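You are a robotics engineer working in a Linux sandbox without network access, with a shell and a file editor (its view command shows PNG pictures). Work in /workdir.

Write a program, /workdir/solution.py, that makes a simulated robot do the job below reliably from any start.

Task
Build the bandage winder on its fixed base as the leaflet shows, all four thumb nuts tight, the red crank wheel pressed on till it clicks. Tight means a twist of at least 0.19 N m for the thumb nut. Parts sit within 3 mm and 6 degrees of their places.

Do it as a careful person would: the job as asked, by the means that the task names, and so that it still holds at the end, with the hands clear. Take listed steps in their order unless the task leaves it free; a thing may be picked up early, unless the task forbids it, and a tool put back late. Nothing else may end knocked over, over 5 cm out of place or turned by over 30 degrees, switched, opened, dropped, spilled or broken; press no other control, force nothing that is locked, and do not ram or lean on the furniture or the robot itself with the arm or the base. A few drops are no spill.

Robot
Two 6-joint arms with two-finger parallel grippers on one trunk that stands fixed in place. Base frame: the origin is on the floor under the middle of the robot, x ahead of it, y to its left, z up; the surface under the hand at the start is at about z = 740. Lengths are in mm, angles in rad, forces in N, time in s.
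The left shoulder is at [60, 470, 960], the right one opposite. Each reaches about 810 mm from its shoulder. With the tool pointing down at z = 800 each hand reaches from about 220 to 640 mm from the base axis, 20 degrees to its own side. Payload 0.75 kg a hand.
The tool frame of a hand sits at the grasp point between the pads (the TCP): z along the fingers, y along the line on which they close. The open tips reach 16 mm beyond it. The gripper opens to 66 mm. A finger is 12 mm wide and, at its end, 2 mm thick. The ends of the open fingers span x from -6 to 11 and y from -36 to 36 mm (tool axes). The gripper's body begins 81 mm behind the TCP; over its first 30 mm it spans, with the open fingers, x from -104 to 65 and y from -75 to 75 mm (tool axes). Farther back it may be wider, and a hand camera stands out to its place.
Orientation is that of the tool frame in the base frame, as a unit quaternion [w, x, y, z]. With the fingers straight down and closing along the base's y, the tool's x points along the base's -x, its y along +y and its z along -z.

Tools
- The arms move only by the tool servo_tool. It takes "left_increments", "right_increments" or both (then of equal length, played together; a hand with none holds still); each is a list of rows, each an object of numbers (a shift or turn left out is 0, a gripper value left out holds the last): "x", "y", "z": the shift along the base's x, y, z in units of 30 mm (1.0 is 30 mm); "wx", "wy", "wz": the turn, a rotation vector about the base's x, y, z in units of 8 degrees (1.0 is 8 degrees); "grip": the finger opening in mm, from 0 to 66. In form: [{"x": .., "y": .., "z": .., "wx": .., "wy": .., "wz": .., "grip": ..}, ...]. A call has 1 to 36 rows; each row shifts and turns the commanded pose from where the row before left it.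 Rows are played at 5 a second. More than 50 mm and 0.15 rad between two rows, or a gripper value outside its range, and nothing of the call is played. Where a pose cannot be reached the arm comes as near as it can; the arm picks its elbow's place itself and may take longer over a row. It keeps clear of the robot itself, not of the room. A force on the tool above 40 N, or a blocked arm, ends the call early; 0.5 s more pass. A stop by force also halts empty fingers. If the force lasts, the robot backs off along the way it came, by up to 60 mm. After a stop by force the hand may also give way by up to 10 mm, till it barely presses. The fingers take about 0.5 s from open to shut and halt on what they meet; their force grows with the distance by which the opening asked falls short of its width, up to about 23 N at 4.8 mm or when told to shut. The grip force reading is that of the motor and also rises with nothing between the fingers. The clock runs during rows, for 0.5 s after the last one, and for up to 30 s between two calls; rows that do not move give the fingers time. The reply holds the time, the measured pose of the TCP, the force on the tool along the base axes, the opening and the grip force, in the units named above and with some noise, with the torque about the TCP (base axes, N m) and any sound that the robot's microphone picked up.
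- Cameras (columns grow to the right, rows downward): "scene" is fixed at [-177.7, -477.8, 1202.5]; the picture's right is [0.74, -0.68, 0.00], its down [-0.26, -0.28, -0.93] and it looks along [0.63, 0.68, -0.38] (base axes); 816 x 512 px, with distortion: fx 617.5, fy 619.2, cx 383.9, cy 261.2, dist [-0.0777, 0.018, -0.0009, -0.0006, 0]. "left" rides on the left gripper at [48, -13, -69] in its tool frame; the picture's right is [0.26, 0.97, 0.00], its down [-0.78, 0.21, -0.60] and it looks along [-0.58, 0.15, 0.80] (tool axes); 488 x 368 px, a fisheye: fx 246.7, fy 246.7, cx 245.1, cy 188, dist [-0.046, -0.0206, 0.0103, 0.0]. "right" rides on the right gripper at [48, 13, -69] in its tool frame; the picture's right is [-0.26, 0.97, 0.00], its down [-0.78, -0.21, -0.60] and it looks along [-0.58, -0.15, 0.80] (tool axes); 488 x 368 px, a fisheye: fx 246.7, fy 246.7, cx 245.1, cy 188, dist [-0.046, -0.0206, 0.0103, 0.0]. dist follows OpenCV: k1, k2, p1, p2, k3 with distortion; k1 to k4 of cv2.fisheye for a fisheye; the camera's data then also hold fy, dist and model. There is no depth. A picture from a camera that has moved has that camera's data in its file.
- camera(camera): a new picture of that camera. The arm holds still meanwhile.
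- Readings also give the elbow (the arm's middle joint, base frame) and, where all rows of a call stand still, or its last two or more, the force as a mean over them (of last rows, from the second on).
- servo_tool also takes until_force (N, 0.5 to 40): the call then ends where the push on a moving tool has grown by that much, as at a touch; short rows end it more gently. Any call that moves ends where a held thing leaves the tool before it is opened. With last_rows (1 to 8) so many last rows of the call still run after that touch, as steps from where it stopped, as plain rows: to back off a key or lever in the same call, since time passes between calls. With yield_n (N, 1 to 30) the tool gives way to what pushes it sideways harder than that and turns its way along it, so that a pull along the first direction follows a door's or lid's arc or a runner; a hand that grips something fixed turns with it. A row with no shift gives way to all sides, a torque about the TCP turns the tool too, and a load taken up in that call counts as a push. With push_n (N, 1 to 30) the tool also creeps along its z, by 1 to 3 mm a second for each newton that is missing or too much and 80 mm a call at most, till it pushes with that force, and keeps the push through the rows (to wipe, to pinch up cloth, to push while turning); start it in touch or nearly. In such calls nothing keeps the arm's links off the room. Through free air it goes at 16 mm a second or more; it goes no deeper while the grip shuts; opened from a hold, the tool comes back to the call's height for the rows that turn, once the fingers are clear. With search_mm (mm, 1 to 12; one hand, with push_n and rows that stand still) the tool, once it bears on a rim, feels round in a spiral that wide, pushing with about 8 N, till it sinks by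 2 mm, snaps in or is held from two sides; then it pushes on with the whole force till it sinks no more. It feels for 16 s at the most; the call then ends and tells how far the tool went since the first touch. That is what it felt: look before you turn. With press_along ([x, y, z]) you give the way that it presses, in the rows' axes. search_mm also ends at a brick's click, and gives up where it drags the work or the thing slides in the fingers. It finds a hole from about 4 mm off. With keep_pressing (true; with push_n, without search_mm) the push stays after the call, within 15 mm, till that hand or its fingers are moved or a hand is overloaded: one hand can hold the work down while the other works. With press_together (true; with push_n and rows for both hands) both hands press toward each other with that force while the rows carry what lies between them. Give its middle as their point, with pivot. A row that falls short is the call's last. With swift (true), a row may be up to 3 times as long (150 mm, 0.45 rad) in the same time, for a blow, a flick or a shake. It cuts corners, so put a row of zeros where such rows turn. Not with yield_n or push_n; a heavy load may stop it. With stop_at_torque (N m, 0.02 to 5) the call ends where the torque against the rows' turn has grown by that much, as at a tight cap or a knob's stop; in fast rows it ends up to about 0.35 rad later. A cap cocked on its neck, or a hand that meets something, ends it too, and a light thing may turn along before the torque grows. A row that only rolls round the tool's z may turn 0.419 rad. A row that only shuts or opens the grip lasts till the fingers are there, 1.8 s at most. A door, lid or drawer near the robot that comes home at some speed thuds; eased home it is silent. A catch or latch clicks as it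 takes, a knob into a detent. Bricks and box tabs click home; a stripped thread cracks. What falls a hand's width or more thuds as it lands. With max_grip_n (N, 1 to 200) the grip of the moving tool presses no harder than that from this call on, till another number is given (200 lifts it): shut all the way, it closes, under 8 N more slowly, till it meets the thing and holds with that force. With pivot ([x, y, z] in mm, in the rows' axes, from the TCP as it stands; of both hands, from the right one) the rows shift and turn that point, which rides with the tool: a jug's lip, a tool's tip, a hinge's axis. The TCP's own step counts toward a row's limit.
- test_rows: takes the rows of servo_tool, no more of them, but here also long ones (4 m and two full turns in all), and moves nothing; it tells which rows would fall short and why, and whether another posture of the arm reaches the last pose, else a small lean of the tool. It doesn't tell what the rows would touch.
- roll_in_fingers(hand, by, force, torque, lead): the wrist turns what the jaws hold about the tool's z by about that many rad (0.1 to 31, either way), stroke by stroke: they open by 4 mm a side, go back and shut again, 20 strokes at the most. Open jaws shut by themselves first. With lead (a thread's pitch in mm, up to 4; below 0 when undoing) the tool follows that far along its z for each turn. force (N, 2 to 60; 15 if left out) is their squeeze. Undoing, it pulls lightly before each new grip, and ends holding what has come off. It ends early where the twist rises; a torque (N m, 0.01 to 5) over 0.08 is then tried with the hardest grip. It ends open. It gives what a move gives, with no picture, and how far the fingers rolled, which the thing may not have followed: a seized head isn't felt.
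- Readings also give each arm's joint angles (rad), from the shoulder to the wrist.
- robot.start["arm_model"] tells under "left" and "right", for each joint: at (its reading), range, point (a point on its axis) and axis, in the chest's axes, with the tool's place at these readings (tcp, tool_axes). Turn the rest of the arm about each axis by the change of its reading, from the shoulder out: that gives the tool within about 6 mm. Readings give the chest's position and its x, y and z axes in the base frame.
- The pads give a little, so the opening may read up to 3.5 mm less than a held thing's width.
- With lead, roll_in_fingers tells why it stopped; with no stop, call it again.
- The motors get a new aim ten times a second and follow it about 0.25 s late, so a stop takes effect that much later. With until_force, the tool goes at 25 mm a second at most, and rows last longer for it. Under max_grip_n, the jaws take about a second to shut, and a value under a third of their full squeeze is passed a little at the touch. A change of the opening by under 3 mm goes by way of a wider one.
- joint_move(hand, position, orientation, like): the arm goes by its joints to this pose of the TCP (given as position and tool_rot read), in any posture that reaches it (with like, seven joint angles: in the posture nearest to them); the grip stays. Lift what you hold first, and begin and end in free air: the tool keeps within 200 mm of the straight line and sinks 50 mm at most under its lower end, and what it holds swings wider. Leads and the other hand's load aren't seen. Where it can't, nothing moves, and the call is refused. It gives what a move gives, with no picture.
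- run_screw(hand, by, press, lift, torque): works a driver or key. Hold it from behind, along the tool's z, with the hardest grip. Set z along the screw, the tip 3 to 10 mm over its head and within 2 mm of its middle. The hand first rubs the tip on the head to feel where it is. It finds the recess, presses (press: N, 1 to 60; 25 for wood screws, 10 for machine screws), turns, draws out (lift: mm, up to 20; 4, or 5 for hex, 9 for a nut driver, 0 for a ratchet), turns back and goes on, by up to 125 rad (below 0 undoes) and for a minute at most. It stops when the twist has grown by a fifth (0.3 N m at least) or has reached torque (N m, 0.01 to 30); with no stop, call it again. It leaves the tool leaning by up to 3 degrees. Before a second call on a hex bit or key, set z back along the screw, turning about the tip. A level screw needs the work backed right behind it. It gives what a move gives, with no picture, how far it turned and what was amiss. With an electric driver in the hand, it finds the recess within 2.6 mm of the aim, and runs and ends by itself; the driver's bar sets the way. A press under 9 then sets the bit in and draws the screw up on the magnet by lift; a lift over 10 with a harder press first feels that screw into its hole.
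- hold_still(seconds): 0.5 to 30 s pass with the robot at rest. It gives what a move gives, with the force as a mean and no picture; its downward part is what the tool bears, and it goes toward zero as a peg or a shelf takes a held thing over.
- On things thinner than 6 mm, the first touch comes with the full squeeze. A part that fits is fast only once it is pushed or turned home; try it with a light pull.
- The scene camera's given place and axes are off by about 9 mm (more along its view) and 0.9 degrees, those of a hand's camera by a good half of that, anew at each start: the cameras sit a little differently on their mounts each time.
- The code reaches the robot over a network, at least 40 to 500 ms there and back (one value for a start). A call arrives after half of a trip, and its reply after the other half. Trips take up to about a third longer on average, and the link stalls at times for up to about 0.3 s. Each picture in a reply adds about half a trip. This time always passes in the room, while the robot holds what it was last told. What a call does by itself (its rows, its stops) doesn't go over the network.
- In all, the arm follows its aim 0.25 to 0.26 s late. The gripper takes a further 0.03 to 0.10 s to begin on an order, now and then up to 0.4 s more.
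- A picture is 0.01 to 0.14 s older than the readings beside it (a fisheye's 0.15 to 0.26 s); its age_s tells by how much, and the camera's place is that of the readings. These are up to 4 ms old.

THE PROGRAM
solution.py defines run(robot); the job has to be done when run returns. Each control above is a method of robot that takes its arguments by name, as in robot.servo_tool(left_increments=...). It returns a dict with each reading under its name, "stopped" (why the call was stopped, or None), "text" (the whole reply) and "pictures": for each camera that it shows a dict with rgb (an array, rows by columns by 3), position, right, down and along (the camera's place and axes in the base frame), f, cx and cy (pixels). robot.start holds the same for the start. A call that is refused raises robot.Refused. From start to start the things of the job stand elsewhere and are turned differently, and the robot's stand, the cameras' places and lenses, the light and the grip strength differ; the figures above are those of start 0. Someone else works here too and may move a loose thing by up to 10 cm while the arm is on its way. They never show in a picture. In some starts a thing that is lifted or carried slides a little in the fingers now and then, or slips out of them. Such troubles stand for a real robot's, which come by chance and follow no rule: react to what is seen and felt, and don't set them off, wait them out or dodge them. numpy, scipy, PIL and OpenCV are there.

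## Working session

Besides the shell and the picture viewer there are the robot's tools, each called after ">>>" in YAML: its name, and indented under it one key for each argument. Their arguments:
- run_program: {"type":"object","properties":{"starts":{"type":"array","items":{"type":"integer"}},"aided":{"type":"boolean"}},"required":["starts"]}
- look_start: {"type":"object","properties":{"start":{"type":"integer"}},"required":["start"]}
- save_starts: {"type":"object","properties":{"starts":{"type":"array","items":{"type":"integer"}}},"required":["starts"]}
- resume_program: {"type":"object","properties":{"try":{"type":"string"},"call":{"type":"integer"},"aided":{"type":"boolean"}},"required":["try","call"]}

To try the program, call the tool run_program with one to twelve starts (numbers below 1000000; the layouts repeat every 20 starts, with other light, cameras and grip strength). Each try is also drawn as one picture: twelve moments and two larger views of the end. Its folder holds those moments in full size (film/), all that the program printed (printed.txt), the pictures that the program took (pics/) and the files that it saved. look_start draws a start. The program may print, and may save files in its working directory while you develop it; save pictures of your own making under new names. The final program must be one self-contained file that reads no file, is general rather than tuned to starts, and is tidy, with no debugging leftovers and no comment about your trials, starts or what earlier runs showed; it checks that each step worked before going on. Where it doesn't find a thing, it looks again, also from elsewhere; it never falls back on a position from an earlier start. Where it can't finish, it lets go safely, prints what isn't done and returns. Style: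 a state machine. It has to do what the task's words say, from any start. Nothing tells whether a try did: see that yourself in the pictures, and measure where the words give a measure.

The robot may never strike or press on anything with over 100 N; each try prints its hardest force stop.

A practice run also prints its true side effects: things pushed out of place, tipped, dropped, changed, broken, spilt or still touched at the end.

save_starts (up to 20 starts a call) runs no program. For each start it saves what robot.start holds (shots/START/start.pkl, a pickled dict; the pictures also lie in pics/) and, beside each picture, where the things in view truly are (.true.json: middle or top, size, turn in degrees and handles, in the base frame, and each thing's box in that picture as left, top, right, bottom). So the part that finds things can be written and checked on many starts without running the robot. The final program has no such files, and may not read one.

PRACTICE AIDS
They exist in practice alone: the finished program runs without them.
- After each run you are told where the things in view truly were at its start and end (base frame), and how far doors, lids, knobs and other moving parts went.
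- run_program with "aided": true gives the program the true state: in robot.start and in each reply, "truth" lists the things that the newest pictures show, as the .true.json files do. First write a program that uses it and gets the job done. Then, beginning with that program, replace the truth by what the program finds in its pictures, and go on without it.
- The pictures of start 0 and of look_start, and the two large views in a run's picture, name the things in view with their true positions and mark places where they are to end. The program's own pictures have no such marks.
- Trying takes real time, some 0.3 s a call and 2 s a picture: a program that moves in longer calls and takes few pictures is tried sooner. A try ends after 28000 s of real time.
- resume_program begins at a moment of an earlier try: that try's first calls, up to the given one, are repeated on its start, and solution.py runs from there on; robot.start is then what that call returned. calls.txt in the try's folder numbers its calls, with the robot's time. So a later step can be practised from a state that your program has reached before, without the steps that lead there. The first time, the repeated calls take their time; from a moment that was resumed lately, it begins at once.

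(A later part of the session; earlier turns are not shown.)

```bash
cd /workdir; cat src/g_job.py; cat dev/harness.py dev/base.py dev/x6.py dev/mk.sh; cat dev/tools.py; cat tmp/v.py
```

```text
# ---------------------------------------------------------------------------------------------
# The job
# ---------------------------------------------------------------------------------------------
def view(x, y, z, yaw=0.0, tilt=0.0):
    return flat(x, y, z, yaw) @ turn("y", -tilt) @ DOWN


VIEWS = ([("left", view(*spec)) for spec in ((300, 90, 1010, -10), (410, 170, 1030, -15), (540, 340, 1000, 0),
                                             (420, 370, 1040, 0), (290, 380, 1050, 5))]
         + [("right", view(*spec)) for spec in ((300, -20, 1010, 20), (430, -110, 1020, 20), (530, -230, 1000, 10),
                                                (420, -280, 1040, 0), (290, -260, 1050, 0))])
PARKED = dict(left=view(250, 430, 1000), right=view(250, -430, 1000))

# seat is the part's pose on the plate, and depth is how far it sinks into it along the seat's z.
Step = namedtuple("Step", "name kind seat depth")
SIDES = (("left", STUD_PLACE), ("right", -STUD_PLACE))
NUT_LEVEL = CHEEK_HEIGHT + BAR_HEIGHT
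STEPS = (
    [Step(f"{side} cheek", "cheek", shift(y=y), STUD_HEIGHT) for side, y in SIDES]
    + [Step(f"roller {i + 1}", "roller", shift(x, 0, floor + 3.85), CHEEK_HEIGHT - floor) for i, (x, floor) in enumerate(ROLLER_SLOTS)]
    + [Step(f"{side} bearing", "bearing", shift(NOTCH_X, y, NOTCH_FLOOR), CHEEK_HEIGHT - NOTCH_FLOOR) for side, y in SIDES]
    + [Step("spindle", "spindle", shift(NOTCH_X, 0, SPINDLE_HEIGHT), 11.0)]
    + [Step(f"{side} clamp bar", "bar", shift(0, y, CHEEK_HEIGHT), STUD_HEIGHT - CHEEK_HEIGHT) for side, y in SIDES]
    + [Step(f"{end} {side} nut", "nut", shift(x, y, NUT_LEVEL), STUD_HEIGHT - NUT_LEVEL)
       for end, x in (("far", STUD_PLACE), ("near", -STUD_PLACE)) for side, y in SIDES[::-1]]
    + [Step("crank wheel", "wheel", shift(NOTCH_X, SPINDLE_STOP, SPINDLE_HEIGHT) @ turn("x", 90), SPINDLE_STOP - SPINDLE_TIP)])


class Job:
    """Each state is a method that returns the name of the next one."""

    def __init__(self, robot):
        self.world = World(robot)
        self.todo, self.failures = list(STEPS), 0
        self.arm = self.part = self.planner = self.route = self.place = None
        self.parked = set()

    # Helpers -----------------------------------------------------------------------------------
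    @property
    def step(self):
        return self.todo[0]

    @property
    def handling(self):
        return HANDLING[self.step.kind]

    def use(self, arm):
        """Takes the other arm out of the way."""
        for other in self.world.arms:
            if other is not arm and other not in self.parked:
                other.travel(PARKED[other.side])
                self.parked.add(other)
        self.parked.discard(arm)
        self.arm = arm

    def look_from(self, arm, T):
        self.use(arm)
        arm.travel(T)
        return self.world.look(arm)

    def holding(self, height, offset=np.eye(4)):
        """The hand's pose that has the held part at a height over its seat."""
        return self.world.plate.T @ self.place @ shift(z=height) @ offset @ inv(self.part.local)

    def feet(self):
        """How far the part's feet are from their places, in the seat's axes."""
        return apply(inv(self.world.plate.T @ self.place) @ self.part.T, self.handling.feet) - self.handling.feet

    def look_at_load(self):
        fit = self.world.look(self.arm, search=False)
        note("  look", fit.share(self.part), fit.share(self.world.plate), self.arm.width, self.feet().ravel() if self.place is not None else "")
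        if (fit.share(self.part) < 0.2 and self.place is not None) or self.arm.width < self.handling.width - 5:
            raise Trouble(f"the {self.part.kind} is not in the fingers as it should be")

    def rub(self, height, radius, yaw):
        """Rubs the held part in widening circles, so that it finds its way in."""
        rows = np.arange(1, 33)
        sizes = np.minimum(rows / 26, (33 - rows) / 5)
        offsets = [flat(radius * size * np.cos(row * np.pi / 4), radius * size * np.sin(row * np.pi / 4), 0,
                        yaw * size * np.sin(row * 0.4 * np.pi)) for row, size in zip(rows, sizes)]
        joints = self.arm.joints(self.holding(height, np.array(offsets + offsets[-1:] * 2)))
        self.arm.send(joints + self.arm.BAND * (0, 1, 0, 0, 0, 0))
        note("  rubbed", self.feet().ravel())

    def let_go(self):
        self.arm.grip(self.handling.width + RELEASE_GAP)
        self.arm.load = None

    # States: finding things --------------------------------------------------------------------
    def survey(self):
        """Looks over the table.  The plate has to be found before other things can be placed."""
        world, views, pictures = self.world, list(VIEWS), []
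        for count, (side, T) in enumerate(views):
            picture = self.look_from(getattr(world, side), T).picture
            if world.plate.state != "unseen":
                picture.camera = SimpleNamespace(T=picture.T)
                pictures.append(picture)
            elif count < len(VIEWS):
                views.insert(max(len(views) - 5, count + 2), (side, shift(30, 0, 10) @ T))
        if world.plate.state == "unseen":
            raise Trouble("the base was not found")
        world.map_strangers(pictures)
        note("unseen", [p.kind for p in world.parts if p.state == "unseen"], world.plate.T[:2, 3])
        return "choose"

    def search(self):
        """Looks for a missing part from other places, first where such a part was last seen."""
        world, kind = self.world, self.step.kind
        last = min(world.of(kind, "unseen"), key=lambda part: norm(part.T[:2, 3] - self.arm.T[:2, 3])).T[:3, 3]
        views = [(getattr(world, side), shift(20, 25 - 50 * (self.failures % 2), -45) @ T) for side, T in VIEWS]
        views.sort(key=lambda view: norm(view[1][:2, 3] + (40, 0) - last[:2]))
        for arm, T in [vantage(world, last, 90 * self.failures + yaw) for yaw in (0, 180) if last.any()] + views:
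            self.look_from(arm, T)
            if world.of(kind, "loose"):
                return "choose"
        world.decoys.clear()
        raise Trouble(f"no {kind} was found")

    # States: taking a part ---------------------------------------------------------------------
    def choose(self):
        if not self.todo:
            return "inspect"
        world, step = self.world, self.step
        planners = [Planner(world, part, world.plate.T @ step.seat, step.depth) for part in world.of(step.kind, "loose")]
        if not planners:
            return "search"
        self.route, self.planner = best_route(planners)
        note("route", step.name, self.route.cost, self.route.arm.side, self.route.direct, self.route.skewed, self.route.goal[:3, 3], self.route.goal[:3, 2])
        if not np.isfinite(self.route.cost):
            raise Trouble(f"no grasp reaches a {step.kind}")
        self.part, self.place = self.planner.part, None
        self.use(self.route.arm)
        return "pick"

    def pick(self):
        world, arm, part, goal = self.world, self.arm, self.part, self.route.goal
        width, planned = self.handling.width, part.T
        arm.travel(backed(goal, 70), grip=self.route.opening)
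        picture = world.look(arm, search=False).picture
        before = part.T
        world.identify(arm, picture, part, [before], on_table(3, 6), 0.72)
        if part.state != "loose":
            world.decoys.append((part.kind, before[:2, 3]))
        world.search(arm, picture)
        change = gap(planned, part.T)
        note("  seen", part.state, change / sigmas(1, 1))
        symmetric = len(self.handling.lying) == len(ALL_TURNS)
        if part.state != "loose" or norm(change[:3]) > 12 or (norm(change[3:]) > 15 * DEG and not symmetric):
            raise Trouble(f"the {part.kind} is not where it was")
        relative = inv(part.T) @ shift(*change[:3]) @ goal if symmetric else inv(planned) @ goal
        arm.move(backed(part.T @ relative, 24), 15)
        fit = world.look(arm, search=False)
        note("  near", fit.share(part), gap(arm.T, backed(part.T @ relative, 24)) / sigmas(1, 1))
        if part.state != "loose" or fit.share(part) < 0.3:
            raise Trouble(f"the {part.kind} is not where it was")
        arm.move(backed(part.T @ relative, 7), 8)
        arm.push(arm.line(part.T @ relative, 4))
        note("  at", gap(arm.T, part.T @ relative) / sigmas(1, 1))
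        arm.grip(0)
        note("  width", arm.width, arm.reply[arm.side + "_grip_force"])
        if not width - 4.5 < arm.width < (self.route.opening - 1 if self.route.skewed else width + 1.5):
            raise Trouble(f"the fingers missed the {part.kind}")
        slip = inv(shift(*PAD)) @ inv(arm.T) @ part.T @ relative @ shift(*PAD)
        slip = shift(*PAD) @ twist(gap(np.eye(4), slip) * (1, 0, 1, 0, 1, 0)) @ shift(*-PAD)
        part.hold(arm, slip @ inv(relative if part.kind == "wheel" else self.route.grasp))
        part.unturned = slip @ inv(relative) if self.route.skewed and len(self.handling.lying) == 1 else None
        arm.move(shift(z=30) @ arm.T, 8)
        return "carry" if self.route.direct else "stop_over"

    def stop_over(self):
        """Puts the part down where a better grasp can take it."""
        arm, part = self.arm, self.part
        self.place = None
        cost, place = self.planner.stopover(arm, inv(part.local))
        note("stopover", cost, place[:3, 3], heading(place))
        arm.travel(shift(z=25) @ place @ inv(part.local))
        self.look_at_load()
        arm.move(shift(z=7) @ place @ inv(part.local), 8)
        arm.push(arm.line(shift(z=-3) @ place @ inv(part.local), 4))
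        note("  down", gap(part.T, place) / sigmas(1, 1))
        self.let_go()
        part.lay(flat(*part.T[:2, 3], TABLE, heading(part.T)), on_table(2, 2))
        arm.move(backed(arm.T, 50))
        self.world.look(arm)
        return "choose"

    # States: putting a part in -----------------------------------------------------------------
    def carry(self):
        arm, step = self.arm, self.step
        costs = self.planner.seating(arm, inv(self.part.local)[None])[0]
        note("  seating", costs.min())
        self.place = step.seat @ self.handling.seated[costs.argmin()]
        arm.travel(self.holding(max(step.depth + 24, STUD_HEIGHT + 20 - step.seat[2, 3])))
        self.look_at_load()
        return "start_nut" if step.kind == "nut" else "insert"

    def insert(self):
        """Lowers the part onto its seat and feels for the way in."""
        arm, depth = self.arm, self.step.depth

        def entered():
            return self.feet()[:, 2].max() < depth - 2.5

        for _ in range(4):
            arm.move(self.holding(depth + 10), 8)
            self.look_at_load()
            arm.push(arm.line(self.holding(depth - 6), 3))
            note("  down", self.feet().ravel())
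            for _ in range(2):
                if not entered():
                    self.rub(depth - 6, 4, 2)
                self.look_at_load()
                if entered():
                    return "push_home"
            arm.push(arm.line(self.world.plate.T @ self.place @ shift(z=12) @ inv(self.world.plate.T @ self.place) @ arm.T, 5))
        raise Trouble(f"the {self.step.name} does not go in")

    def push_home(self):
        arm = self.arm
        arm.push(arm.line(self.holding(-3), 7))
        note("  home", self.feet().ravel())
        for overshoot in (5, 8, 11):
            if self.feet()[:, 2].max() > 1.5:
                self.rub(-overshoot, 2, 1)
            self.look_at_load()
            if self.feet()[:, 2].max() < 2:
                return "release"
        raise Trouble(f"the {self.step.name} does not go home")

    def release(self):
        world, arm, part = self.world, self.arm, self.part
        self.let_go()
        part.mount(world.plate, self.place)
        arm.move(backed(arm.T, 50), 10)
        fit = world.look(arm)
        note("  mounted", fit.share(part), fit.share(world.plate), self.feet().ravel())
        if fit.share(part) < 0.3 or np.abs(self.feet()).max() > 2.8:
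            part.state = "unseen"
            raise Trouble(f"the {self.step.name} is not in its place")
        self.todo.pop(0)
        self.failures = 0
        return "choose"

    # States: trouble and the end ---------------------------------------------------------------
    def recover(self):
        """Finds out whether the hand still holds its part, and gets clear."""
        arm, part = self.arm, self.arm.load
        if part and arm.width > self.handling.width - 5:
            arm.move(shift(z=30) @ arm.T, 8)
            return "stop_over"
        if part:
            part.lay(flat(*part.T[:2, 3], TABLE, heading(part.T)), on_table(5, 5))
            part.state, arm.load = "unseen", None
        arm.grip(max(arm.width + 6, self.handling.width + RELEASE_GAP))
        arm.move(backed(arm.T, 40), 10)
        self.world.look(arm)
        return "choose"


# ======================= development harness =======================
import gzip as _gz, pickle as _pk, io as _io, time as _time, os as _os, traceback as _tb
np.set_printoptions(precision=2, suppress=True, linewidth=200)
_notes = open('notes.txt', 'w') if globals().get('_LIVE', True) else None
class Logged:
    count = 0
    def __init__(s, robot):
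        s.r = robot; s.start = robot.start; s.Refused = robot.Refused; s.f = open('log.pkl', 'wb'); _pk.dump(('start', {'base': Logged.count}, robot.start), s.f)
    def __getattr__(s, name):
        def call(**k):
            o = getattr(s.r, name)(**k); Logged.count += 1; _pk.dump((name, k, o), s.f); s.f.flush(); return o
        return call
def note(*a):
    t = ' '.join(str(round(float(x), 2)) if isinstance(x, (float, np.floating)) else str(x) for x in a)
    if _notes: _notes.write(f'[{Logged.count}] {t}\n'); _notes.flush()
    elif globals().get('VERBOSE'): print(t)
def _models(): return {**{('M', k): v for k, v in MODELS.items()}, **{('F', k): v for k, v in FINGERS.items()}, **{('G', k): v for k, v in GRIPPER.items()}}
def dump_state(obj, fn):
    ids = {id(v): k for k, v in _models().items()}
    class P(_pk.Pickler):
        def persistent_id(s, o):
            if isinstance(o, Logged): return ('robot', 0)
            if isinstance(o, Model): return ids.get(id(o))
            if isinstance(o, type) and globals().get(o.__name__) is o and o.__module__ == Arm.__module__: return ('class', o.__name__)
        def reducer_override(s, o):
            if isinstance(o, dict) or isinstance(o, type) or type(o).__module__ != Arm.__module__ or not hasattr(o, '__dict__') or callable(o): return NotImplemented
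            d = dict(o.__dict__)
            if 'reply' in d: d['reply'] = {k: v for k, v in d['reply'].items() if k != 'pictures'}
            return (object.__new__, (type(o),), d)
    with _gz.open(fn, 'wb', 1) as f: P(f).dump(obj)
def load_state(fn, robot=None):
    class U(_pk.Unpickler):
        def persistent_load(s, k): return robot if k[0] == 'robot' else globals()[k[1]] if k[0] == 'class' else _models()[k]
    return U(_gz.open(fn, 'rb') if open(fn,'rb').read(2)==b'\x1f\x8b' else open(fn,'rb')).load()
if _notes:
    _os.makedirs('pre', exist_ok=True); _look = World.look
    def _spy(self, arm, *a, **k):
        dump_state(self, f'pre/{Logged.count + 1:04d}.pkl'); return _look(self, arm, *a, **k)
    World.look = _spy
def drive(job,state,until,most=4):
    while state not in until:
        note('STATE',state,job.step.name if job.todo else '', round(job.arm.reply['time']) if job.arm else 0,round(_time.process_time()))
        job.next=state; dump_state(job,f'state_{Logged.count:04d}_{state}.pkl')
        try: state=getattr(job,state)()
        except Trouble as e:
            note('TROUBLE',e); job.failures+=1; state='recover'
            if job.failures>most: return None
    job.next=state; dump_state(job,f'state_{Logged.count:04d}_{state}.pkl')
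    return state
def resume(robot,fn):
    import glob
    fn=glob.glob('/workdir/runs/'+fn)[0]; Logged.count=int(fn.split('state_')[1][:4]); r=Logged(robot); job=load_state(fn,r); return r,job
def g6(a,b): return gap(a,b)/sigmas(1,1)
def run(robot):
    try: drive(Job(Logged(robot)),'survey',('start_nut',),3)
    except Exception: note(_tb.format_exc())
#!/bin/bash
cd /workdir && cat src/*.py dev/harness.py dev/base.py "$@" > solution.py && python -m py_compile solution.py
import glob,json,pickle,sys,os,time
for f in sorted(glob.glob('/workdir/src/*.py')): exec(compile(open(f).read(),f,'exec'))
_LIVE=False; exec(compile(open("/workdir/dev/harness.py").read(),"harness","exec"))
np.set_printoptions(precision=2,suppress=True,linewidth=170)
def runlog(run):
    f=open(glob.glob(f'/workdir/runs/{run}/log.pkl')[0],'rb'); out=[]
    while True:
        try: out.append(pickle.load(f))
        except Exception: break
    return out
def show(p,outlines=(),sc=2,crop=None,pts=(),gamma=.7):
    im=(np.clip(p.rgb/1.7,0,1)**gamma*255).astype(np.uint8)[:,:,::-1]
    x0,y0,x1,y1=crop or (0,0,im.shape[1],im.shape[0])
    im=cv2.warpAffine(np.ascontiguousarray(im),np.array([[sc,0,-x0*sc],[0,sc,-y0*sc]],float),(int((x1-x0)*sc),int((y1-y0)*sc)),flags=cv2.INTER_CUBIC)
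    for o in outlines:
        px=p.project(apply(inv(p.T)@o.body.T,o.points)); m=o.misses()
        for q,w,e in zip(px,o.weight,m):
            c=(0,255,0) if w>.3 and abs(e)<1.2 else (0,0,255) if w>.3 else (255,0,255)
            cv2.circle(im,tuple(int(v) for v in np.rint((q-(x0,y0))*sc*16)),12,c,-1,cv2.LINE_AA,4)
    for q in pts: cv2.drawMarker(im,tuple(int(v) for v in np.rint((np.array(q)-(x0,y0))*sc)),(0,255,255),cv2.MARKER_CROSS,8)
    return im
def sheet(ims,cols,fn='/workdir/tmp/a.png',labels=None):
    h=max(i.shape[0] for i in ims); w=max(i.shape[1] for i in ims)
    ims=[cv2.copyMakeBorder(i,0,h-i.shape[0],0,w-i.shape[1],0) for i in ims]
    for k,i in enumerate(ims): cv2.putText(i,str(labels[k] if labels else k),(3,16),0,0.5,(0,255,255),1)
    while len(ims)%cols: ims.append(np.zeros_like(ims[0]))
    cv2.imwrite(fn,np.vstack([np.hstack(ims[j:j+cols]) for j in range(0,len(ims),cols)]))
KIND={'winder cheek':'cheek','brass bearing':'bearing','clamp bar':'bar','guide roller':'roller','winder spindle':'spindle','thumb nut':'nut','crank wheel':'wheel','notched rest':'rack'}
def truth_things(i):
    T={}
    for c in('scene','left','right'):
        for t in json.load(open(f'/workdir/shots/{i%20}/pics/000_{c}.true.json'))['things']: T[(t['name'],tuple(t['centre']))]=t
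    return list(T.values())
def truth_pose(t):
    k=KIND.get(t['name'])
    if not k: return None
    x,y,z=t['centre']
    return k,(flat(x,y,z,t['yaw'])@shift(y=10*(k=='spindle')) if k in('roller','spindle') else flat(x,y,z-t['size'][2]/2,t['yaw']+(0 if k=='wheel' else 90)))
BASES={i:(490,120) for i in range(20)}; BASES.update({0:(440,170),3:(440,70),4:(490,70),10:(440,70),16:(440,70),18:(440,70),19:(440,70)})
def start_of(i): return pickle.load(open(f'/workdir/shots/{i}/start.pkl','rb'))
def gd(A,B): g=gap(A,B); g[3:]/=DEG; return g
BASES.update({8:(540,70),9:(490,70)})
def seats():
    P=np.eye(4); out=[]
    out+=[('cheek',shift(y=s*70)) for s in (1,-1)]
    out+=[('roller',shift(x,0,f+3.85)) for x,f in ROLLER_SLOTS]
    out+=[('bearing',shift(NOTCH_X,s*70,NOTCH_FLOOR)) for s in (1,-1)]
    out+=[('spindle',shift(NOTCH_X,0,SPINDLE_HEIGHT))]
    out+=[('bar',shift(0,s*70,56)) for s in (1,-1)]
    out+=[('nut',shift(a*70,b*70,68)) for a in (1,-1) for b in (1,-1)]
    out+=[('wheel',shift(NOTCH_X,SPINDLE_STOP,SPINDLE_HEIGHT)@turn('x',90))]
    return out
def true_world(i):
    class R: start=start_of(i)
    w=World(R()); w.plate.lay(flat(*BASES[i],758),np.zeros(6))
    for x in map(truth_pose,truth_things(i)):
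        if x and w.of(x[0],'unseen'): w.of(x[0],'unseen')[0].lay(x[1],np.zeros(6))
    return w
class Feed:
    def camera(s,camera): return s.now
def relook(run,n,search=False,log=None):
    """world after redoing the look of call n"""
    log=log or runlog(run); r=Feed(); base=log[0][1].get('base',0); name,k,r.now=log[n-base]; assert name=='camera',name
    fn=f'/workdir/runs/{run}/pre/{n:04d}.pkl'
    if os.path.exists(fn): w=load_state(fn,r)
    else:
        c=[f for f in sorted(glob.glob(f'/workdir/runs/{run}/state_*')) if int(f.split('state_')[1][:4])<n][-1]; w=load_state(c,r).world
        for a in w.arms: a.read(log[n-1][2] if log[n-1][0]!='camera' else log[n-2][2])
    a=w.left if k['camera']=='left' else w.right
    return w,a,w.look(a,search)
def overlay(w,a,p,**k): return show(p,[Outline(p,b,w.hiding(a)).search(2) for b in w.known()],**k)
def track_commands(run,side):
    """yields call number, dead-reckoned joint commands of all rows (less sag), measured q"""
    log=runlog(run); st=log[0][2]; ch=Chain(st,side)
    def rd(o):
        w,x,y,z=o[side+'_tool_rot']; return inv(ch.shoulder)@pose(o[side+'_position'],Rotation.from_quat([x,y,z,w]).as_matrix())
    q=ch.inverse(rd(st)); C=ch.forward(q+Arm.SAG*ch.weight(q))
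    for n,(name,k,o) in enumerate(log):
        if name=='servo_tool' and side+'_increments' in k:
            Cs=[]
            for r in k[side+'_increments']:
                C=moved(C,np.array([r.get(a,0) for a in ('x','y','z','wx','wy','wz')])*sigmas(30,8)); Cs.append(C)
            c=ch.inverse(np.array(Cs)); yield n,c-Arm.SAG*ch.weight(c),ch.inverse(rd(o)),o
            if o['stopped']: C=rd(o)
BASES[12]=(540,70)
def topview(w,extra=(),sc=1.0):
    im=np.full((int(620*sc),int(1000*sc),3),235,np.uint8); px=lambda P: np.rint(np.c_[560-P[:,1],830-P[:,0]]*sc).astype(np.int32)
    col=dict(plate=(60,90,140),rack=(120,190,220),cheek=(200,100,30),roller=(190,230,240),bearing=(0,190,220),spindle=(130,130,130),bar=(80,150,200),nut=(0,0,0),wheel=(0,0,220))
    rr,cc=np.nonzero(w.strangers>0)
    for q in px(np.c_[AREA_X[cc],AREA_Y[rr]]): cv2.circle(im,tuple(map(int,q)),1,(200,160,200),-1)
    for p in w.known():
        for s in p.model.solids: cv2.fillConvexPoly(im,cv2.convexHull(px(apply(p.T,s.points))),(200,200,200) if p.kind=='plate' and s.material==MATERIAL['steel'] else col[p.kind])
    for P in extra:
        for q in px(P): cv2.circle(im,tuple(map(int,q)),1,(0,160,0),-1)
    for s in(1,-1): cv2.circle(im,tuple(map(int,px(np.array([[60,s*470]]))[0])),int(600*sc),(160,160,160),1); cv2.circle(im,tuple(map(int,px(np.array([[60,s*470]]))[0])),int(700*sc),(160,160,160),1)
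    return im
exec(open('/workdir/dev/tools.py').read())
VERBOSE=True; ims=[]; lab=[]; sc=2; search=False
for arg in sys.argv[1:]:
    if arg.startswith('sc='): sc=float(arg[3:]); continue
    if arg=='search': search=True; continue
    run,ns=arg.split(':'); run=run.replace('_','_start'); log=runlog(run)
    for n in map(int,ns.split(',')):
        w,a,f=relook(run,n,search,log); ims.append(overlay(w,a,f.picture,sc=sc,crop=(0,0,488,368))); lab.append(f'{run}:{n}')
        print(run,n,{b.kind:round(f.share(b),2) for b in f.outlines})
sheet(ims,min(len(ims),2 if sc>1.2 else 4),labels=lab)
```

```bash
cd /workdir; for s in 0 1; do echo == $s; grep -v identify runs/013_start$s/notes.txt | cut -c1-170 | sed -n 1,110p; done
```

```text
== 0
[0] STATE survey left cheek 0 2
[14] anchor 0.68
[22] unseen [] [443.45 168.91]
[22] STATE choose left cheek 62 22
[22] route left cheek 1.45 left True False [580.63 153.08 791.05] [ 0.03 -0.47 -0.88]
[23] STATE pick left cheek 38 23
[25]   seen loose [-0.17 -0.04  0.    0.    0.   -0.12]
[27]   near 0.73 [-1.28  1.09 -3.41  0.15  0.43  0.03]
[29]   at [-0.16  0.57  0.86 -0.18 -0.11 -0.1 ]
[30]   width 15.0 22.9
[31] STATE carry left cheek 85 26
[31]   seating 0.32
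[33] load [0.72] [-0.05  0.11  0.03 -0.12 -0.13 -0.16]
[33]   look 0.71 0.87 15.0 [  0.28   0.92 106.26   0.28   1.11 106.02]
[33] STATE insert left cheek 92 28
[35] load [0.72] [-0.05  0.11 -0.06 -0.09 -0.07 -0.03]
[35]   look 0.71 0.9 15.0 [-0.15  0.29 87.37 -0.15  0.36 87.28]
[36]   down [ 0.23  0.19 72.84  0.23  0.04 73.38]
[37] load [0.66] [0.07 0.01 0.04 0.02 0.09 0.05]
[37]   look 0.66 0.69 15.0 [ 0.06  0.25 72.98  0.06  0.02 73.21]
[37] STATE push_home left cheek 100 31
[38]   home [ 0.73  0.44 -2.7   0.73  0.4  -2.12]
[39] load [0.35 0.73] [ 1.58  0.11 -2.04 -0.06  0.07 -0.08]
[39]   look 0.64 0.75 15.0 [ 0.31  0.46 -0.09  0.31  0.36  0.23]
[39] STATE release left cheek 106 33
[42]   mounted 0.83 0.87 [-0.1  -0.07  0.37 -0.11 -0.11 -0.03]
[42] STATE choose right cheek 113 35
[42] route right cheek 2.79 right False False [398.87 -45.93 794.  ] [ 0.  0. -1.]
[43] STATE pick right cheek 68 36
[45]   seen loose [0.27 0.04 0.   0.   0.   0.02]
[47]   near 0.37 [ 0.53  0.16  0.26 -0.28 -0.16 -0.19]
[49]   at [-0.99  1.1  -0.45  0.15  0.25  0.3 ]
[50]   width 15.0 23.2
[51] STATE stop_over right cheek 137 38
[51] stopover 0.43 [350. -10. 740.] 0.0
[53] load [0.47 0.46 0.45 0.47 0.42 0.46 0.6  0.44 0.47] [ 1.15  0.77  0.1  -0.89  0.9  -0.03]
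[53]   look 0.48 0.62 15.0 
[55]   down [-0.85  0.24 -0.37 -0.15  0.17  0.2 ]
[58] STATE choose right cheek 153 42
[58] route right cheek 0.29 left True False [333.98 -10.32 794.  ] [-0.  0. -1.]
[59] STATE pick right cheek 120 43
[62]   seen loose [ 0.06  0.    0.    0.    0.   -0.08]
[64]   near 0.59 [ 0.33 -0.97  0.9   0.3   0.28 -0.13]
[66]   at [-0.33 -0.2  -0.89  0.07 -0.05 -0.04]
[67]   width 15.1 23.6
[68] STATE carry right cheek 181 44
[68]   seating 0.14
[70] load [0.38 0.21 0.19 0.2  0.22 0.19 0.18 0.2  0.22] [ 0.29  0.04 -0.32 -0.06 -0.01  0.01]
[70]   look 0.0 0.84 15.1 [ -0.7   -1.26 101.32  -0.7   -0.59 100.84]
[70] TROUBLE the cheek is not in the fingers as it should be
[70] STATE recover right cheek 185 48
[71] STATE stop_over right cheek 192 48
[71] stopover 0.43 [530. 380. 740.] -90.0
[74] load [0.32 0.29 0.26 0.29 0.25 0.32 0.23 0.25 0.26] [-0.    0.05  0.19  0.02 -0.12  0.05]
[74]   look 0.39 0.0 15.1 
[76]   down [-1.25  0.38 -0.47  0.06  0.04 -0.1 ]
[79] STATE choose right cheek 218 54
[79] route right cheek 0.29 left True False [530.73 388.18 794.  ] [ 0. -0. -1.]
[79] STATE pick right cheek 218 54
[82]   seen loose [ 0.05  0.35  0.    0.    0.   -0.  ]
[84]   near 0.43 [-0.15  0.55  1.2   0.14 -0.11 -0.34]
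[86]   at [ 0.23  0.87 -0.65 -0.27 -0.03 -0.12]
[87]   width 15.0 23.0
[88] STATE carry right cheek 242 57
[88]   seating 0.14
[90] load [0.42 0.42 0.39 0.42 0.38 0.28 0.57 0.06 0.42] [ 1.12  0.38  0.48 -0.47  1.32 -0.04]
[90]   look 0.47 0.92 15.0 [ -0.59   1.17 105.65  -0.6    0.6  103.94]
[90] STATE insert right cheek 248 61
[92] load [0.36 0.36 0.35 0.34 0.48 0.35 0.53 0.06 0.36] [ 0.51  0.02  0.33 -0.03  0.65  0.01]
[92]   look 0.46 0.92 15.0 [ 0.22  1.82 87.74  0.22  1.87 86.86]
[93]   down [ 1.34 -0.01 77.2   1.34  0.39 77.45]
[94]   rubbed [ 0.93 -0.92 76.29  0.93 -1.64 76.55]
[95] load [0.47 0.26 0.26 0.26 0.29 0.24 0.35 0.09 0.28] [-0.58 -0.22 -0.45  0.08 -0.48  0.12]
[95]   look 0.43 0.89 15.0 [ 1.39 -1.21 76.24  1.38 -2.18 77.69]
[96]   rubbed [-0.49 -0.25 69.8  -0.5  -0.11 68.7 ]
[97] load [0.42 0.32 0.27 0.29 0.41 0.27 0.35 0.08 0.37] [-0.63 -0.25 -0.44  0.58 -0.82  0.04]
[97]   look 0.37 0.93 15.0 [ 0.1  -0.41 69.51  0.09 -0.42 70.31]
[97] STATE push_home right cheek 279 73
[98] TROUBLE the left arm was stopped: stopped in row 14 (left hand): the force on the tool passed its limit at 41 N (the readings are from after the stop); the commanded
[98] STATE recover right cheek 287 73
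[99] STATE stop_over right cheek 289 73
[99] stopover 0.43 [590. 410. 740.] 60.0
[101] load [0.1  0.11 0.35 0.25 0.24 0.21 0.33 0.24 0.33] [ 3.01  0.23 -0.25 -0.64  3.23  0.11]
[101]   look 0.36 0.0 15.0 
[103]   down [ 1.61 -0.2   5.26 -0.31 -0.38  0.21]
[106] STATE choose right cheek 305 78
[106] route right cheek 0.29 left True False [584.48 402.52 794.  ] [ 0.  0. -1.]
[106] STATE pick right cheek 305 79
[108]   seen loose [-0.09 -0.24  0.    0.    0.    0.  ]
[110]   near 0.68 [ 0.03  0.49  0.28  0.16 -0.03  0.05]
[112]   at [ 0.19 -0.32  0.82  0.05 -0.34 -0.08]
[113]   width 15.3 22.7
[114] STATE carry right cheek 322 81
[114]   seating 0.14
[116] load [0.46 0.49 0.48 0.41 0.5  0.16 0.34 0.14 0.47] [-0.06  0.04 -0.16 -0.04  0.14  0.08]
[116]   look 0.44 0.86 15.3 [  0.61   0.69 105.58   0.61  -0.05 106.29]
[116] STATE insert right cheek 327 84
[118] load [0.46 0.45 0.45 0.46 0.53 0.28 0.34 0.09 0.46] [-0.04  0.03  0.01 -0.04  0.03  0.02]
[118]   look 0.46 0.91 15.3 [-2.01 -1.72 88.76 -2.02 -1.08 88.41]
[119]   down [ 0.41  0.38 70.15  0.41  0.53 70.39]
[120] load [0.44 0.45 0.47 0.43 0.52 0.4  0.38 0.41 0.51] [ 0.07  0.02  0.02 -0.02  0.16  0.  ]
[120]   look 0.5 0.96 15.3 [ 0.46  0.71 70.26  0.46  0.84 70.28]
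[120] STATE push_home right cheek 339 92
[121]   home [ 1.82  0.54 -3.17  1.82 -0.17 -2.23]
[122] load [0.04 0.41 0.26 0.52 0.28 0.37 0.26 0.39 0.27] [ 1.73  0.09 -3.46 -0.02  0.81  0.19]
[122]   look 0.52 0.88 15.3 [-0.23  0.77  1.27 -0.24 -0.34  0.15]
[122] STATE release right cheek 347 95
[125]   mounted 0.44 0.92 [-0.68  0.31  1.26 -0.69 -0.13  0.42]
[125] STATE choose roller 1 356 97
[125] route roller 1 0.48 left True False [389.87 384.76 771.  ] [-0.  0. -1.]
== 1
[0] STATE survey left cheek 0 2
[14] anchor 0.63
[22] unseen [] [493.57 120.88]
[22] STATE choose left cheek 60 23
[22] route left cheek 2.79 right False False [467.16 -97.99 794.  ] [ 0.  0. -1.]
[22] STATE pick left cheek 60 25
[24]   seen loose [0.18 0.1  0.   0.   0.   0.03]
[26]   near 0.45 [-0.79  1.56 -0.1  -0.34  0.09  0.26]
[28]   at [ 0.7   1.03  0.91 -0.   -0.62 -0.06]
[29]   width 15.4 32.7
[30] STATE stop_over left cheek 78 26
[30] stopover 0.43 [350. -10. 740.] -90.0
[32] load [0.47 0.35 0.33 0.35 0.27 0.39 0.21 0.37 0.34] [-0.06  0.28 -0.34 -0.42 -0.22  0.15]
[32]   look 0.44 0.38 15.3 
[34]   down [-1.47  0.13 -0.32 -0.02  0.1   0.21]
[37] STATE choose left cheek 96 30
[37] route left cheek 0.29 left True False [351.86   5.72 794.  ] [-0.  0. -1.]
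[38] STATE pick left cheek 36 32
[40]   seen loose [ 0.   -0.22  0.    0.    0.   -0.08]
[42]   near 0.56 [ 0.93 -0.17  0.17  0.18 -0.19 -0.2 ]
[44]   at [-0.51 -0.04 -0.93 -0.21  0.04 -0.16]
[45]   width 15.2 33.0
[46] STATE carry left cheek 122 34
[46]   seating 0.14
[49] load [0.5  0.42 0.36 0.42 0.27 0.45 0.23 0.29 0.48] [-0.17  0.31 -0.42 -0.35 -0.38  0.16]
[49]   look 0.45 0.83 15.2 [  0.11   1.59 104.44   0.1    0.97 103.29]
[49] STATE insert left cheek 135 37
[51] load [0.33 0.37 0.36 0.4  0.34 0.42 0.27 0.23 0.46] [ 0.72 -0.09 -0.5   0.06  0.08 -0.02]
[51]   look 0.46 0.78 15.2 [-0.13 -0.76 88.41 -0.13 -0.73 88.47]
[52]   down [ 0.14  0.4  71.53  0.14  0.3  71.27]
[53] load [0.4  0.35 0.34 0.37 0.28 0.39 0.23 0.37 0.36] [ 0.13 -0.03 -0.01  0.03  0.1  -0.01]
[53]   look 0.4 0.78 15.2 [ 0.35  0.52 71.27  0.35  0.46 71.35]
[53] STATE push_home left cheek 146 43
[54]   home [ 1.43 -0.49  1.16  1.43 -0.44  1.97]
[55]   rubbed [ 2.14 -0.71  0.87  2.13 -0.67  2.24]
[56] load [0.43 0.41 0.42 0.39 0.42 0.38 0.4  0.12 0.43] [ 0.04 -0.22 -0.12  0.29  0.    0.04]
[56]   look 0.44 0.91 15.2 [ 2.   -0.45  0.88  1.99 -0.56  2.27]
[57]   rubbed [ 2.38 -0.84  0.18  2.38 -0.96  1.56]
[58] load [0.46 0.44 0.42 0.41 0.45 0.4  0.42 0.11 0.44] [-0.02 -0.13 -0.17  0.19  0.08  0.06]
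[58]   look 0.44 0.9 15.2 [ 2.28 -0.54  0.48  2.27 -0.81  1.95]
[58] STATE release left cheek 172 50
[61]   mounted 0.57 0.69 [ 0.39 -0.22  0.43  0.39 -0.59  0.03]
[61] STATE choose right cheek 180 52
[61] route right cheek 4.53 left False False [510.04 -25.47 794.1 ] [ 0.61 -0.21 -0.77]
[61] STATE pick right cheek 180 52
[64]   seen loose [-0.06  0.02  0.    0.    0.   -0.17]
[66]   near 0.41 [-1.61 -0.53 -2.12 -0.05  0.1  -0.14]
[68]   at [-0.36  0.41 -0.33  0.03  0.17  0.03]
[69]   width 15.1 33.2
[70] STATE stop_over right cheek 205 55
[70] stopover 0.81 [320. 320. 740.] -120.0
[72] load [0.15 0.66] [-1.61  0.12 -0.1  -0.21 -0.2   0.01]
[72]   look 0.68 0.0 15.1 
[74]   down [-1.01 -0.84 -0.22 -0.2   0.03  0.24]
[77] STATE choose right cheek 224 61
[77] route right cheek 0.67 left True False [330.4  336.58 792.1 ] [-0.17 -0.29 -0.94]
[77] STATE pick right cheek 224 62
[79]   seen loose [0.43 0.59 0.   0.   0.   0.16]
[81]   near 0.56 [ 0.02  0.95 -1.    0.24 -0.1   0.12]
[83]   at [ 0.27 -0.26 -0.44 -0.13  0.33  0.12]
[84]   width 15.2 33.1
[85] STATE carry right cheek 242 64
[85]   seating 0.27
[88] load [0.37 0.3  0.37 0.31 0.33 0.3  0.31 0.28 0.32] [-0.06 -0.28 -0.23  0.33 -0.2   0.08]
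[88]   look 0.37 0.0 15.2 [ -0.76   0.93 102.5   -0.76   0.56 102.57]
[88] STATE insert right cheek 255 67
[90] load [0.35 0.3  0.34 0.3  0.3  0.28 0.28 0.26 0.29] [-0.01 -0.02 -0.03  0.02 -0.03  0.01]
[90]   look 0.35 0.0 15.2 [ 0.41  0.69 88.66  0.41  0.94 88.33]
[91]   down [-0.87  0.19 69.44 -0.87  0.4  68.78]
[92] load [0.42 0.43 0.42 0.23 0.31 0.28 0.4  0.23 0.42] [ 0.15  0.02  0.34 -0.    0.24 -0.02]
[92]   look 0.43 0.67 15.2 [-0.56  0.27 68.75 -0.56  0.53 68.63]
[92] STATE push_home right cheek 267 73
[93]   home [ 0.41 -0.49  0.42  0.41 -0.85  0.36]
[94] load [0.33 0.29 0.23 0.29 0.18 0.36 0.15 0.18 0.3 ] [ 0.26 -0.02 -0.22 -0.01 -0.01  0.02]
[94]   look 0.0 0.72 15.2 [ 0.63 -0.44  0.69  0.63 -0.77  0.58]
[94] TROUBLE the cheek is not in the fingers as it should be
[94] STATE recover right cheek 274 77
[95] STATE stop_over right cheek 279 77
[95] stopover 0.81 [320. -10. 740.] -120.0
[98] load [0.4  0.34 0.3  0.37 0.24 0.34 0.25 0.34 0.34] [-0.04  0.14 -0.02 -0.15  0.09 -0.05]
[98]   look 0.38 0.57 15.2 
[100]   down [-0.7   0.99 -0.27  0.24  0.27 -0.25]
[103] STATE choose right cheek 304 81
[103] route right cheek 0.67 left True False [329.49   6.07 792.1 ] [-0.17 -0.3  -0.94]
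[103] STATE pick right cheek 304 81
[105]   seen loose [ 0.03 -0.16  0.    0.    0.    0.05]
[107]   near 0.45 [ 1.04 -0.02 -0.16  0.22 -0.12  0.19]
[109]   at [ 0.42  0.14  1.85 -0.12  0.13 -0.28]
[110]   width 15.4 32.8
[111] STATE carry right cheek 319 82
[111]   seating 0.27
[114] load [0.32 0.39 0.36 0.39 0.34 0.37 0.31 0.33 0.41] [ 0.19 -0.22 -0.08  0.26 -0.26  0.23]
[114]   look 0.41 0.0 15.4 [  0.23   0.54 105.05   0.23   0.01 104.78]
[114] STATE insert right cheek 331 86
[116] load [0.42 0.42 0.39 0.4  0.33 0.38 0.37 0.35 0.41] [-0.01 -0.03  0.    0.03 -0.01  0.01]
[116]   look 0.41 0.0 15.4 [-0.98 -0.23 87.17 -0.99 -0.35 86.77]
[117]   down [-0.24  0.01 71.95 -0.24 -0.23 71.82]
[118] load [0.39 0.4  0.38 0.37 0.33 0.34 0.34 0.31 0.39] [-0.   -0.04  0.03  0.04 -0.02  0.01]
[118]   look 0.39 0.0 15.4 [-0.3   0.12 71.91 -0.3  -0.15 71.72]
[118] STATE push_home right cheek 343 93
[119]   home [ 0.89 -0.77  0.3   0.89 -0.39  0.94]
[120] load [0.26 0.23 0.19 0.21 0.17 0.26 0.15 0.19 0.23] [-0.18  0.07 -0.04 -0.09 -0.24 -0.06]
[120]   look 0.0 0.73 15.4 [ 0.7  -0.48  0.24  0.69 -0.09  0.85]
[120] TROUBLE the cheek is not in the fingers as it should be
[120] STATE recover right cheek 351 96
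[121] STATE stop_over right cheek 357 96
[121] stopover 0.81 [320. -10. 740.] -120.0
[124] load [0.23 0.25 0.23 0.23 0.2  0.24 0.18 0.26 0.24] [-0.41  0.16  0.04 -0.17 -0.48 -0.11]
[124]   look 0.0 0.56 15.4 
[126]   down [ 0.05  1.4  -0.55  0.42  0.03 -0.04]
```

```bash
cd /workdir; export OMP_NUM_THREADS=1; python tmp/v.py sc=1.6 013_0:70,95 013_1:94,88 2>&1 | tail -12; grep -v identify runs/013_start0/notes.txt | cut -c1-170 | sed -n 110,160p
```

```text
load [0.38 0.21 0.19 0.2  0.22 0.19 0.18 0.2  0.22] [ 0.29  0.04 -0.32 -0.06 -0.01  0.01]
013_start0 70 {'plate': 0.84, 'rack': 0.41, 'cheek': 0.7, 'roller': 0.31, 'bar': 0.58, 'nut': 0.8, 'wheel': 0.77}
load [0.47 0.26 0.26 0.26 0.29 0.24 0.35 0.09 0.28] [-0.58 -0.22 -0.45  0.08 -0.48  0.12]
013_start0 95 {'plate': 0.89, 'cheek': 0.43, 'roller': 0.47, 'bearing': 0.43, 'spindle': 0.65, 'bar': 0.76, 'nut': 0.94}
load [0.33 0.29 0.23 0.29 0.18 0.36 0.15 0.18 0.3 ] [ 0.26 -0.02 -0.22 -0.01 -0.01  0.02]
013_start1 94 {'plate': 0.72, 'cheek': 0.93, 'bar': 0.61, 'nut': 0.68}
load [0.37 0.3  0.37 0.31 0.33 0.3  0.31 0.28 0.32] [-0.06 -0.28 -0.23  0.33 -0.2   0.08]
013_start1 88 {'rack': 0.63, 'cheek': 0.37, 'roller': 0.31, 'bar': 0.62, 'nut': 0.9}
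[125] route roller 1 0.48 left True False [389.87 384.76 771.  ] [-0.  0. -1.]
[125] STATE pick roller 1 356 98
[127]   seen loose [ 0.23 -0.12  0.    0.    0.   -0.13]
[129]   near 0.0 [ 0.94 -0.94  0.24 -0.04  0.06  0.24]
[129] TROUBLE the roller is not where it was
[129] STATE recover roller 1 368 101
[132] STATE choose roller 1 373 101
[132] route roller 1 0.48 left True False [390.14 384.7  771.  ] [-0.  0. -1.]
[132] STATE pick roller 1 373 103
[134]   seen loose [-0.09  0.12  0.    0.    0.   -0.05]
[136]   near 0.0 [-0.67  0.57 -0.49  0.09 -0.01  0.17]
[136] TROUBLE the roller is not where it was
[136] STATE recover roller 1 382 105
[139] STATE choose roller 1 387 106
[139] route roller 1 0.48 left True False [390.06 384.76 771.  ] [-0.  0. -1.]
[139] STATE pick roller 1 387 108
[141]   seen loose [ 0.02  0.09  0.    0.    0.   -0.01]
[143]   near 0.0 [ 0.22 -2.76  1.55  0.09 -0.15 -0.08]
[143] TROUBLE the roller is not where it was
[143] STATE recover roller 1 395 110
[146] STATE choose roller 1 400 111
[146] route roller 1 0.48 left True False [390.11 384.82 771.  ] [-0.  0. -1.]
[146] STATE pick roller 1 400 112
[148]   seen loose [ 0.01 -0.02  0.    0.    0.   -0.01]
[150]   near 0.0 [ 0.87 -1.51  2.12 -0.05 -0.5  -0.08]
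[150] TROUBLE the roller is not where it was
```

View /workdir/tmp/a.png

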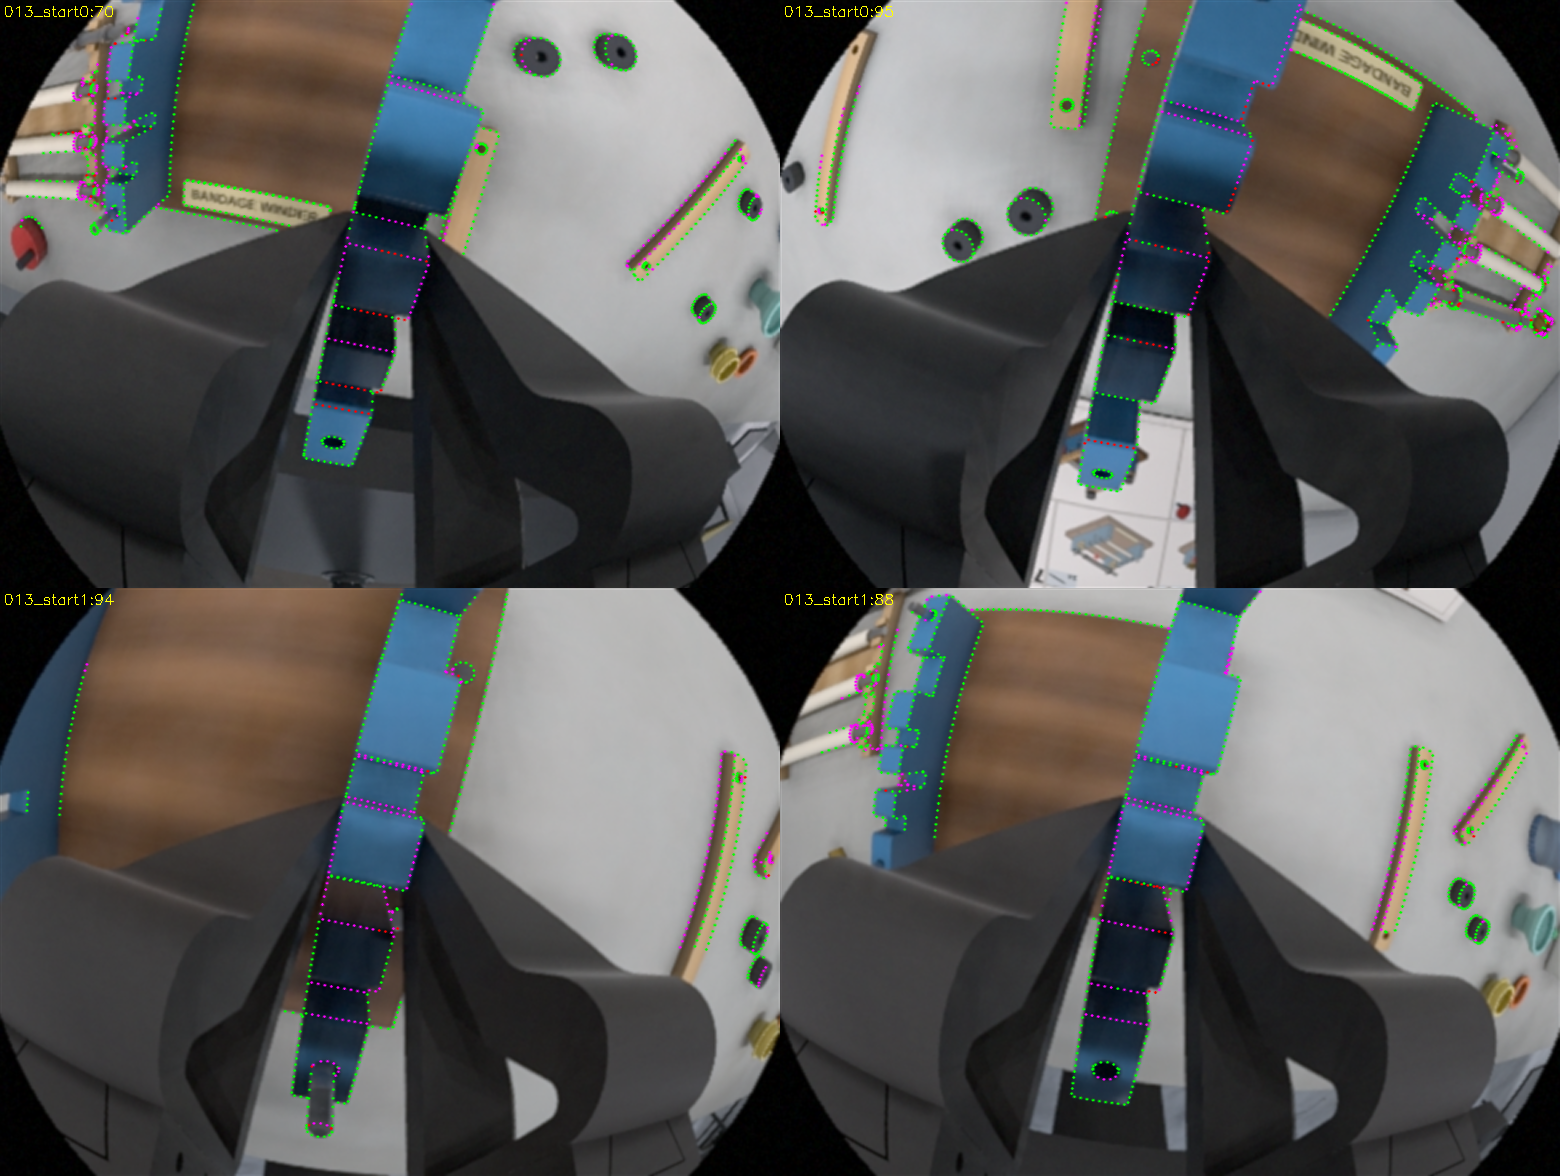

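```bash
cd /workdir; export OMP_NUM_THREADS=1; for s in 19 8; do echo == $s; grep -A400 "choose roller 1" runs/013_start$s/notes.txt | cut -c1-150 | sed -n 1,42p; done
```

```text
== 19
[104] STATE choose roller 1 303 103
[104] route roller 1 0.48 left True False [437.36 280.06 771.  ] [-0.  0. -1.]
[105] STATE pick roller 1 255 105
[107] identify roller [0.63] [437. 276.] 0.95 0.71
[107] identify roller [0.0, 0.0, 0.0] [518. 279.] 0.72 0.0
[107]   seen loose [-0.01 -0.1   0.    0.    0.   -0.2 ]
[109]   near 0.35 [-0.31 -0.49 -0.22  0.04  0.03  0.04]
[111]   at [ 0.28  0.12 -0.26  0.05 -0.13  0.04]
[112]   width 12.9 25.7
[113] STATE carry roller 1 330 108
[113]   seating 0.14
[115] load [0.36 0.36 0.35 0.34 0.22 0.32 0.21 0.3  0.36] [-0.81 -0.05 -0.71  0.01  0.54 -0.17]
[115]   look 0.36 0.85 12.9 [ 1.69  0.36 73.87  1.62  0.35 72.52]
[115] STATE insert roller 1 335 110
[117] load [0.36 0.36 0.24 0.41 0.38 0.4  0.35 0.38 0.36] [ 0.07 -0.06 -0.63  0.   -1.11  0.17]
[117]   look 0.42 0.7 12.9 [ 0.3  -0.42 43.22  1.21 -0.44 45.34]
[118]   down [ 0.46  1.11 25.34  0.02  1.11 25.24]
[119] load [0.26 0.26 0.25 0.17 0.22 0.16 0.2  0.15 0.26] [ 0.   -0.02  0.01  0.    0.02  0.06]
[119]   look 0.0 0.82 12.9 [ 0.63  1.11 25.24  0.18  1.11 25.12]
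[119] TROUBLE the roller is not in the fingers as it should be
[119] STATE recover roller 1 345 116
[120] STATE stop_over roller 1 350 116
[120] stopover 0.43 [590. 410. 740.] 0.0
[122] load [0.36 0.36 0.35 0.34 0.22 0.33 0.2  0.27 0.36] [ 0.11  0.01  0.28 -0.    0.16  0.01]
[122]   look 0.36 0.0 12.9 
[124]   down [-4.    0.84 -7.56 -0.23  0.98 -0.02]
[127] STATE choose roller 1 366 119
[127] route roller 1 0.29 left True False [592.89 411.84 751.  ] [-0.  0. -1.]
[127] STATE pick roller 1 366 120
[129] identify roller [0.5] [593. 408.] 0.95 0.73
[129]   seen loose [-0.05 -0.1   0.    0.    0.   -0.16]
[131]   near 0.0 [-0.46 -1.13 -0.68  0.08 -0.07 -0.13]
[131] TROUBLE the roller is not where it was
[131] STATE recover roller 1 374 121
[134] STATE choose roller 1 378 122
[134] route roller 1 0.29 left True False [592.85 411.7  751.  ] [-0.  0. -1.]
[134] STATE pick roller 1 378 123
[136] identify roller [0.5] [593. 408.] 0.96 0.74
[136]   seen loose [-0.01  0.06  0.    0.    0.   -0.03]
[138]   near 0.0 [-1.08 -0.55 -1.32  0.23  0.26 -0.14]
[138] TROUBLE the roller is not where it was
[138] STATE recover roller 1 387 125
== 8
[116] STATE choose roller 1 375 97
[116] route roller 1 0.76 left True False [476.8  336.2  770.19] [ 0.03  0.17 -0.98]
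[118] STATE pick roller 1 306 99
[120] identify roller [0.37] [478. 342.] 0.99 0.27
[120] identify roller [0.0, 0.0] [597. 324.] 0.83 0.06
[120]   seen unseen [-78.38  11.55   0.     0.     0.    -0.03]
[120] TROUBLE the roller is not where it was
[120] STATE recover roller 1 394 100
[123] identify roller [0.28, 0.0, 0.0] [439. 347.] 0.77 0.24
[123] STATE choose roller 1 401 102
[123] route roller 1 0.77 left True False [516.44 330.27 770.19] [ 0.03  0.17 -0.98]
[123] STATE pick roller 1 401 103
[125] identify roller [0.31] [517. 336.] 1.0 0.22
[125] identify roller [0.53] [438. 347.] 0.77 0.58
[125] identify roller [0.0, 0.0] [597. 324.] 0.73 0.07
[125]   seen unseen [-118.06   17.54    0.      0.      0.      0.04]
[125] TROUBLE the roller is not where it was
[125] STATE recover roller 1 407 105
[128] identify roller [0.0, 0.0] [597. 324.] 0.79 0.06
[128] STATE choose roller 1 413 106
[128] route roller 1 0.57 left True False [437.05 342.15 770.19] [ 0.03  0.17 -0.98]
[128] STATE pick roller 1 413 106
[130] identify roller [0.7] [438. 348.] 1.0 0.74
[130] identify roller [0.0, 0.0] [597. 324.] 0.85 0.05
[130]   seen loose [ 0.01 -0.05  0.    0.    0.   -0.01]
[132]   near 0.63 [ 1.63 -0.53  0.37 -0.23 -0.18 -0.1 ]
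[134]   at [-1.19 -0.2  -0.72  0.03  0.2   0.1 ]
[135]   width 12.8 31.0
[136] STATE carry roller 1 431 108
[136]   seating 0.37
[139] load [0.4  0.41 0.39 0.4  0.32 0.3  0.28 0.17 0.4 ] [ 0.09 -0.08 -0.26  0.05  0.36 -0.08]
[139]   look 0.39 0.47 12.8 [-0.19 -0.9  73.04 -0.72 -0.9  72.25]
[139] STATE insert roller 1 442 110
[141] load [0.35 0.35 0.34 0.35 0.25 0.28 0.23 0.21 0.35] [-0.02  0.03 -0.03  0.03  0.07 -0.03]
[141]   look 0.35 0.69 12.8 [ 2.6   1.07 43.23  3.15  1.07 43.44]
[142]   down [ 2.75 -1.03 33.96  1.69 -1.04 32.54]
[143]   rubbed [ 0.61  1.19 22.81 -0.46  1.19 23.41]
[144] load [0.11 0.09 0.07 0.04 0.06 0.08 0.04 0.12 0.16] [  0.03   0.01  -0.6    0.   -12.91  -0.04]
[144]   look 0.0 0.84 12.8 [ 0.7   1.16 22.75 -0.38  1.15 23.28]
[144] TROUBLE the roller is not in the fingers as it should be
[144] STATE recover roller 1 462 116
[145] STATE stop_over roller 1 467 116
```

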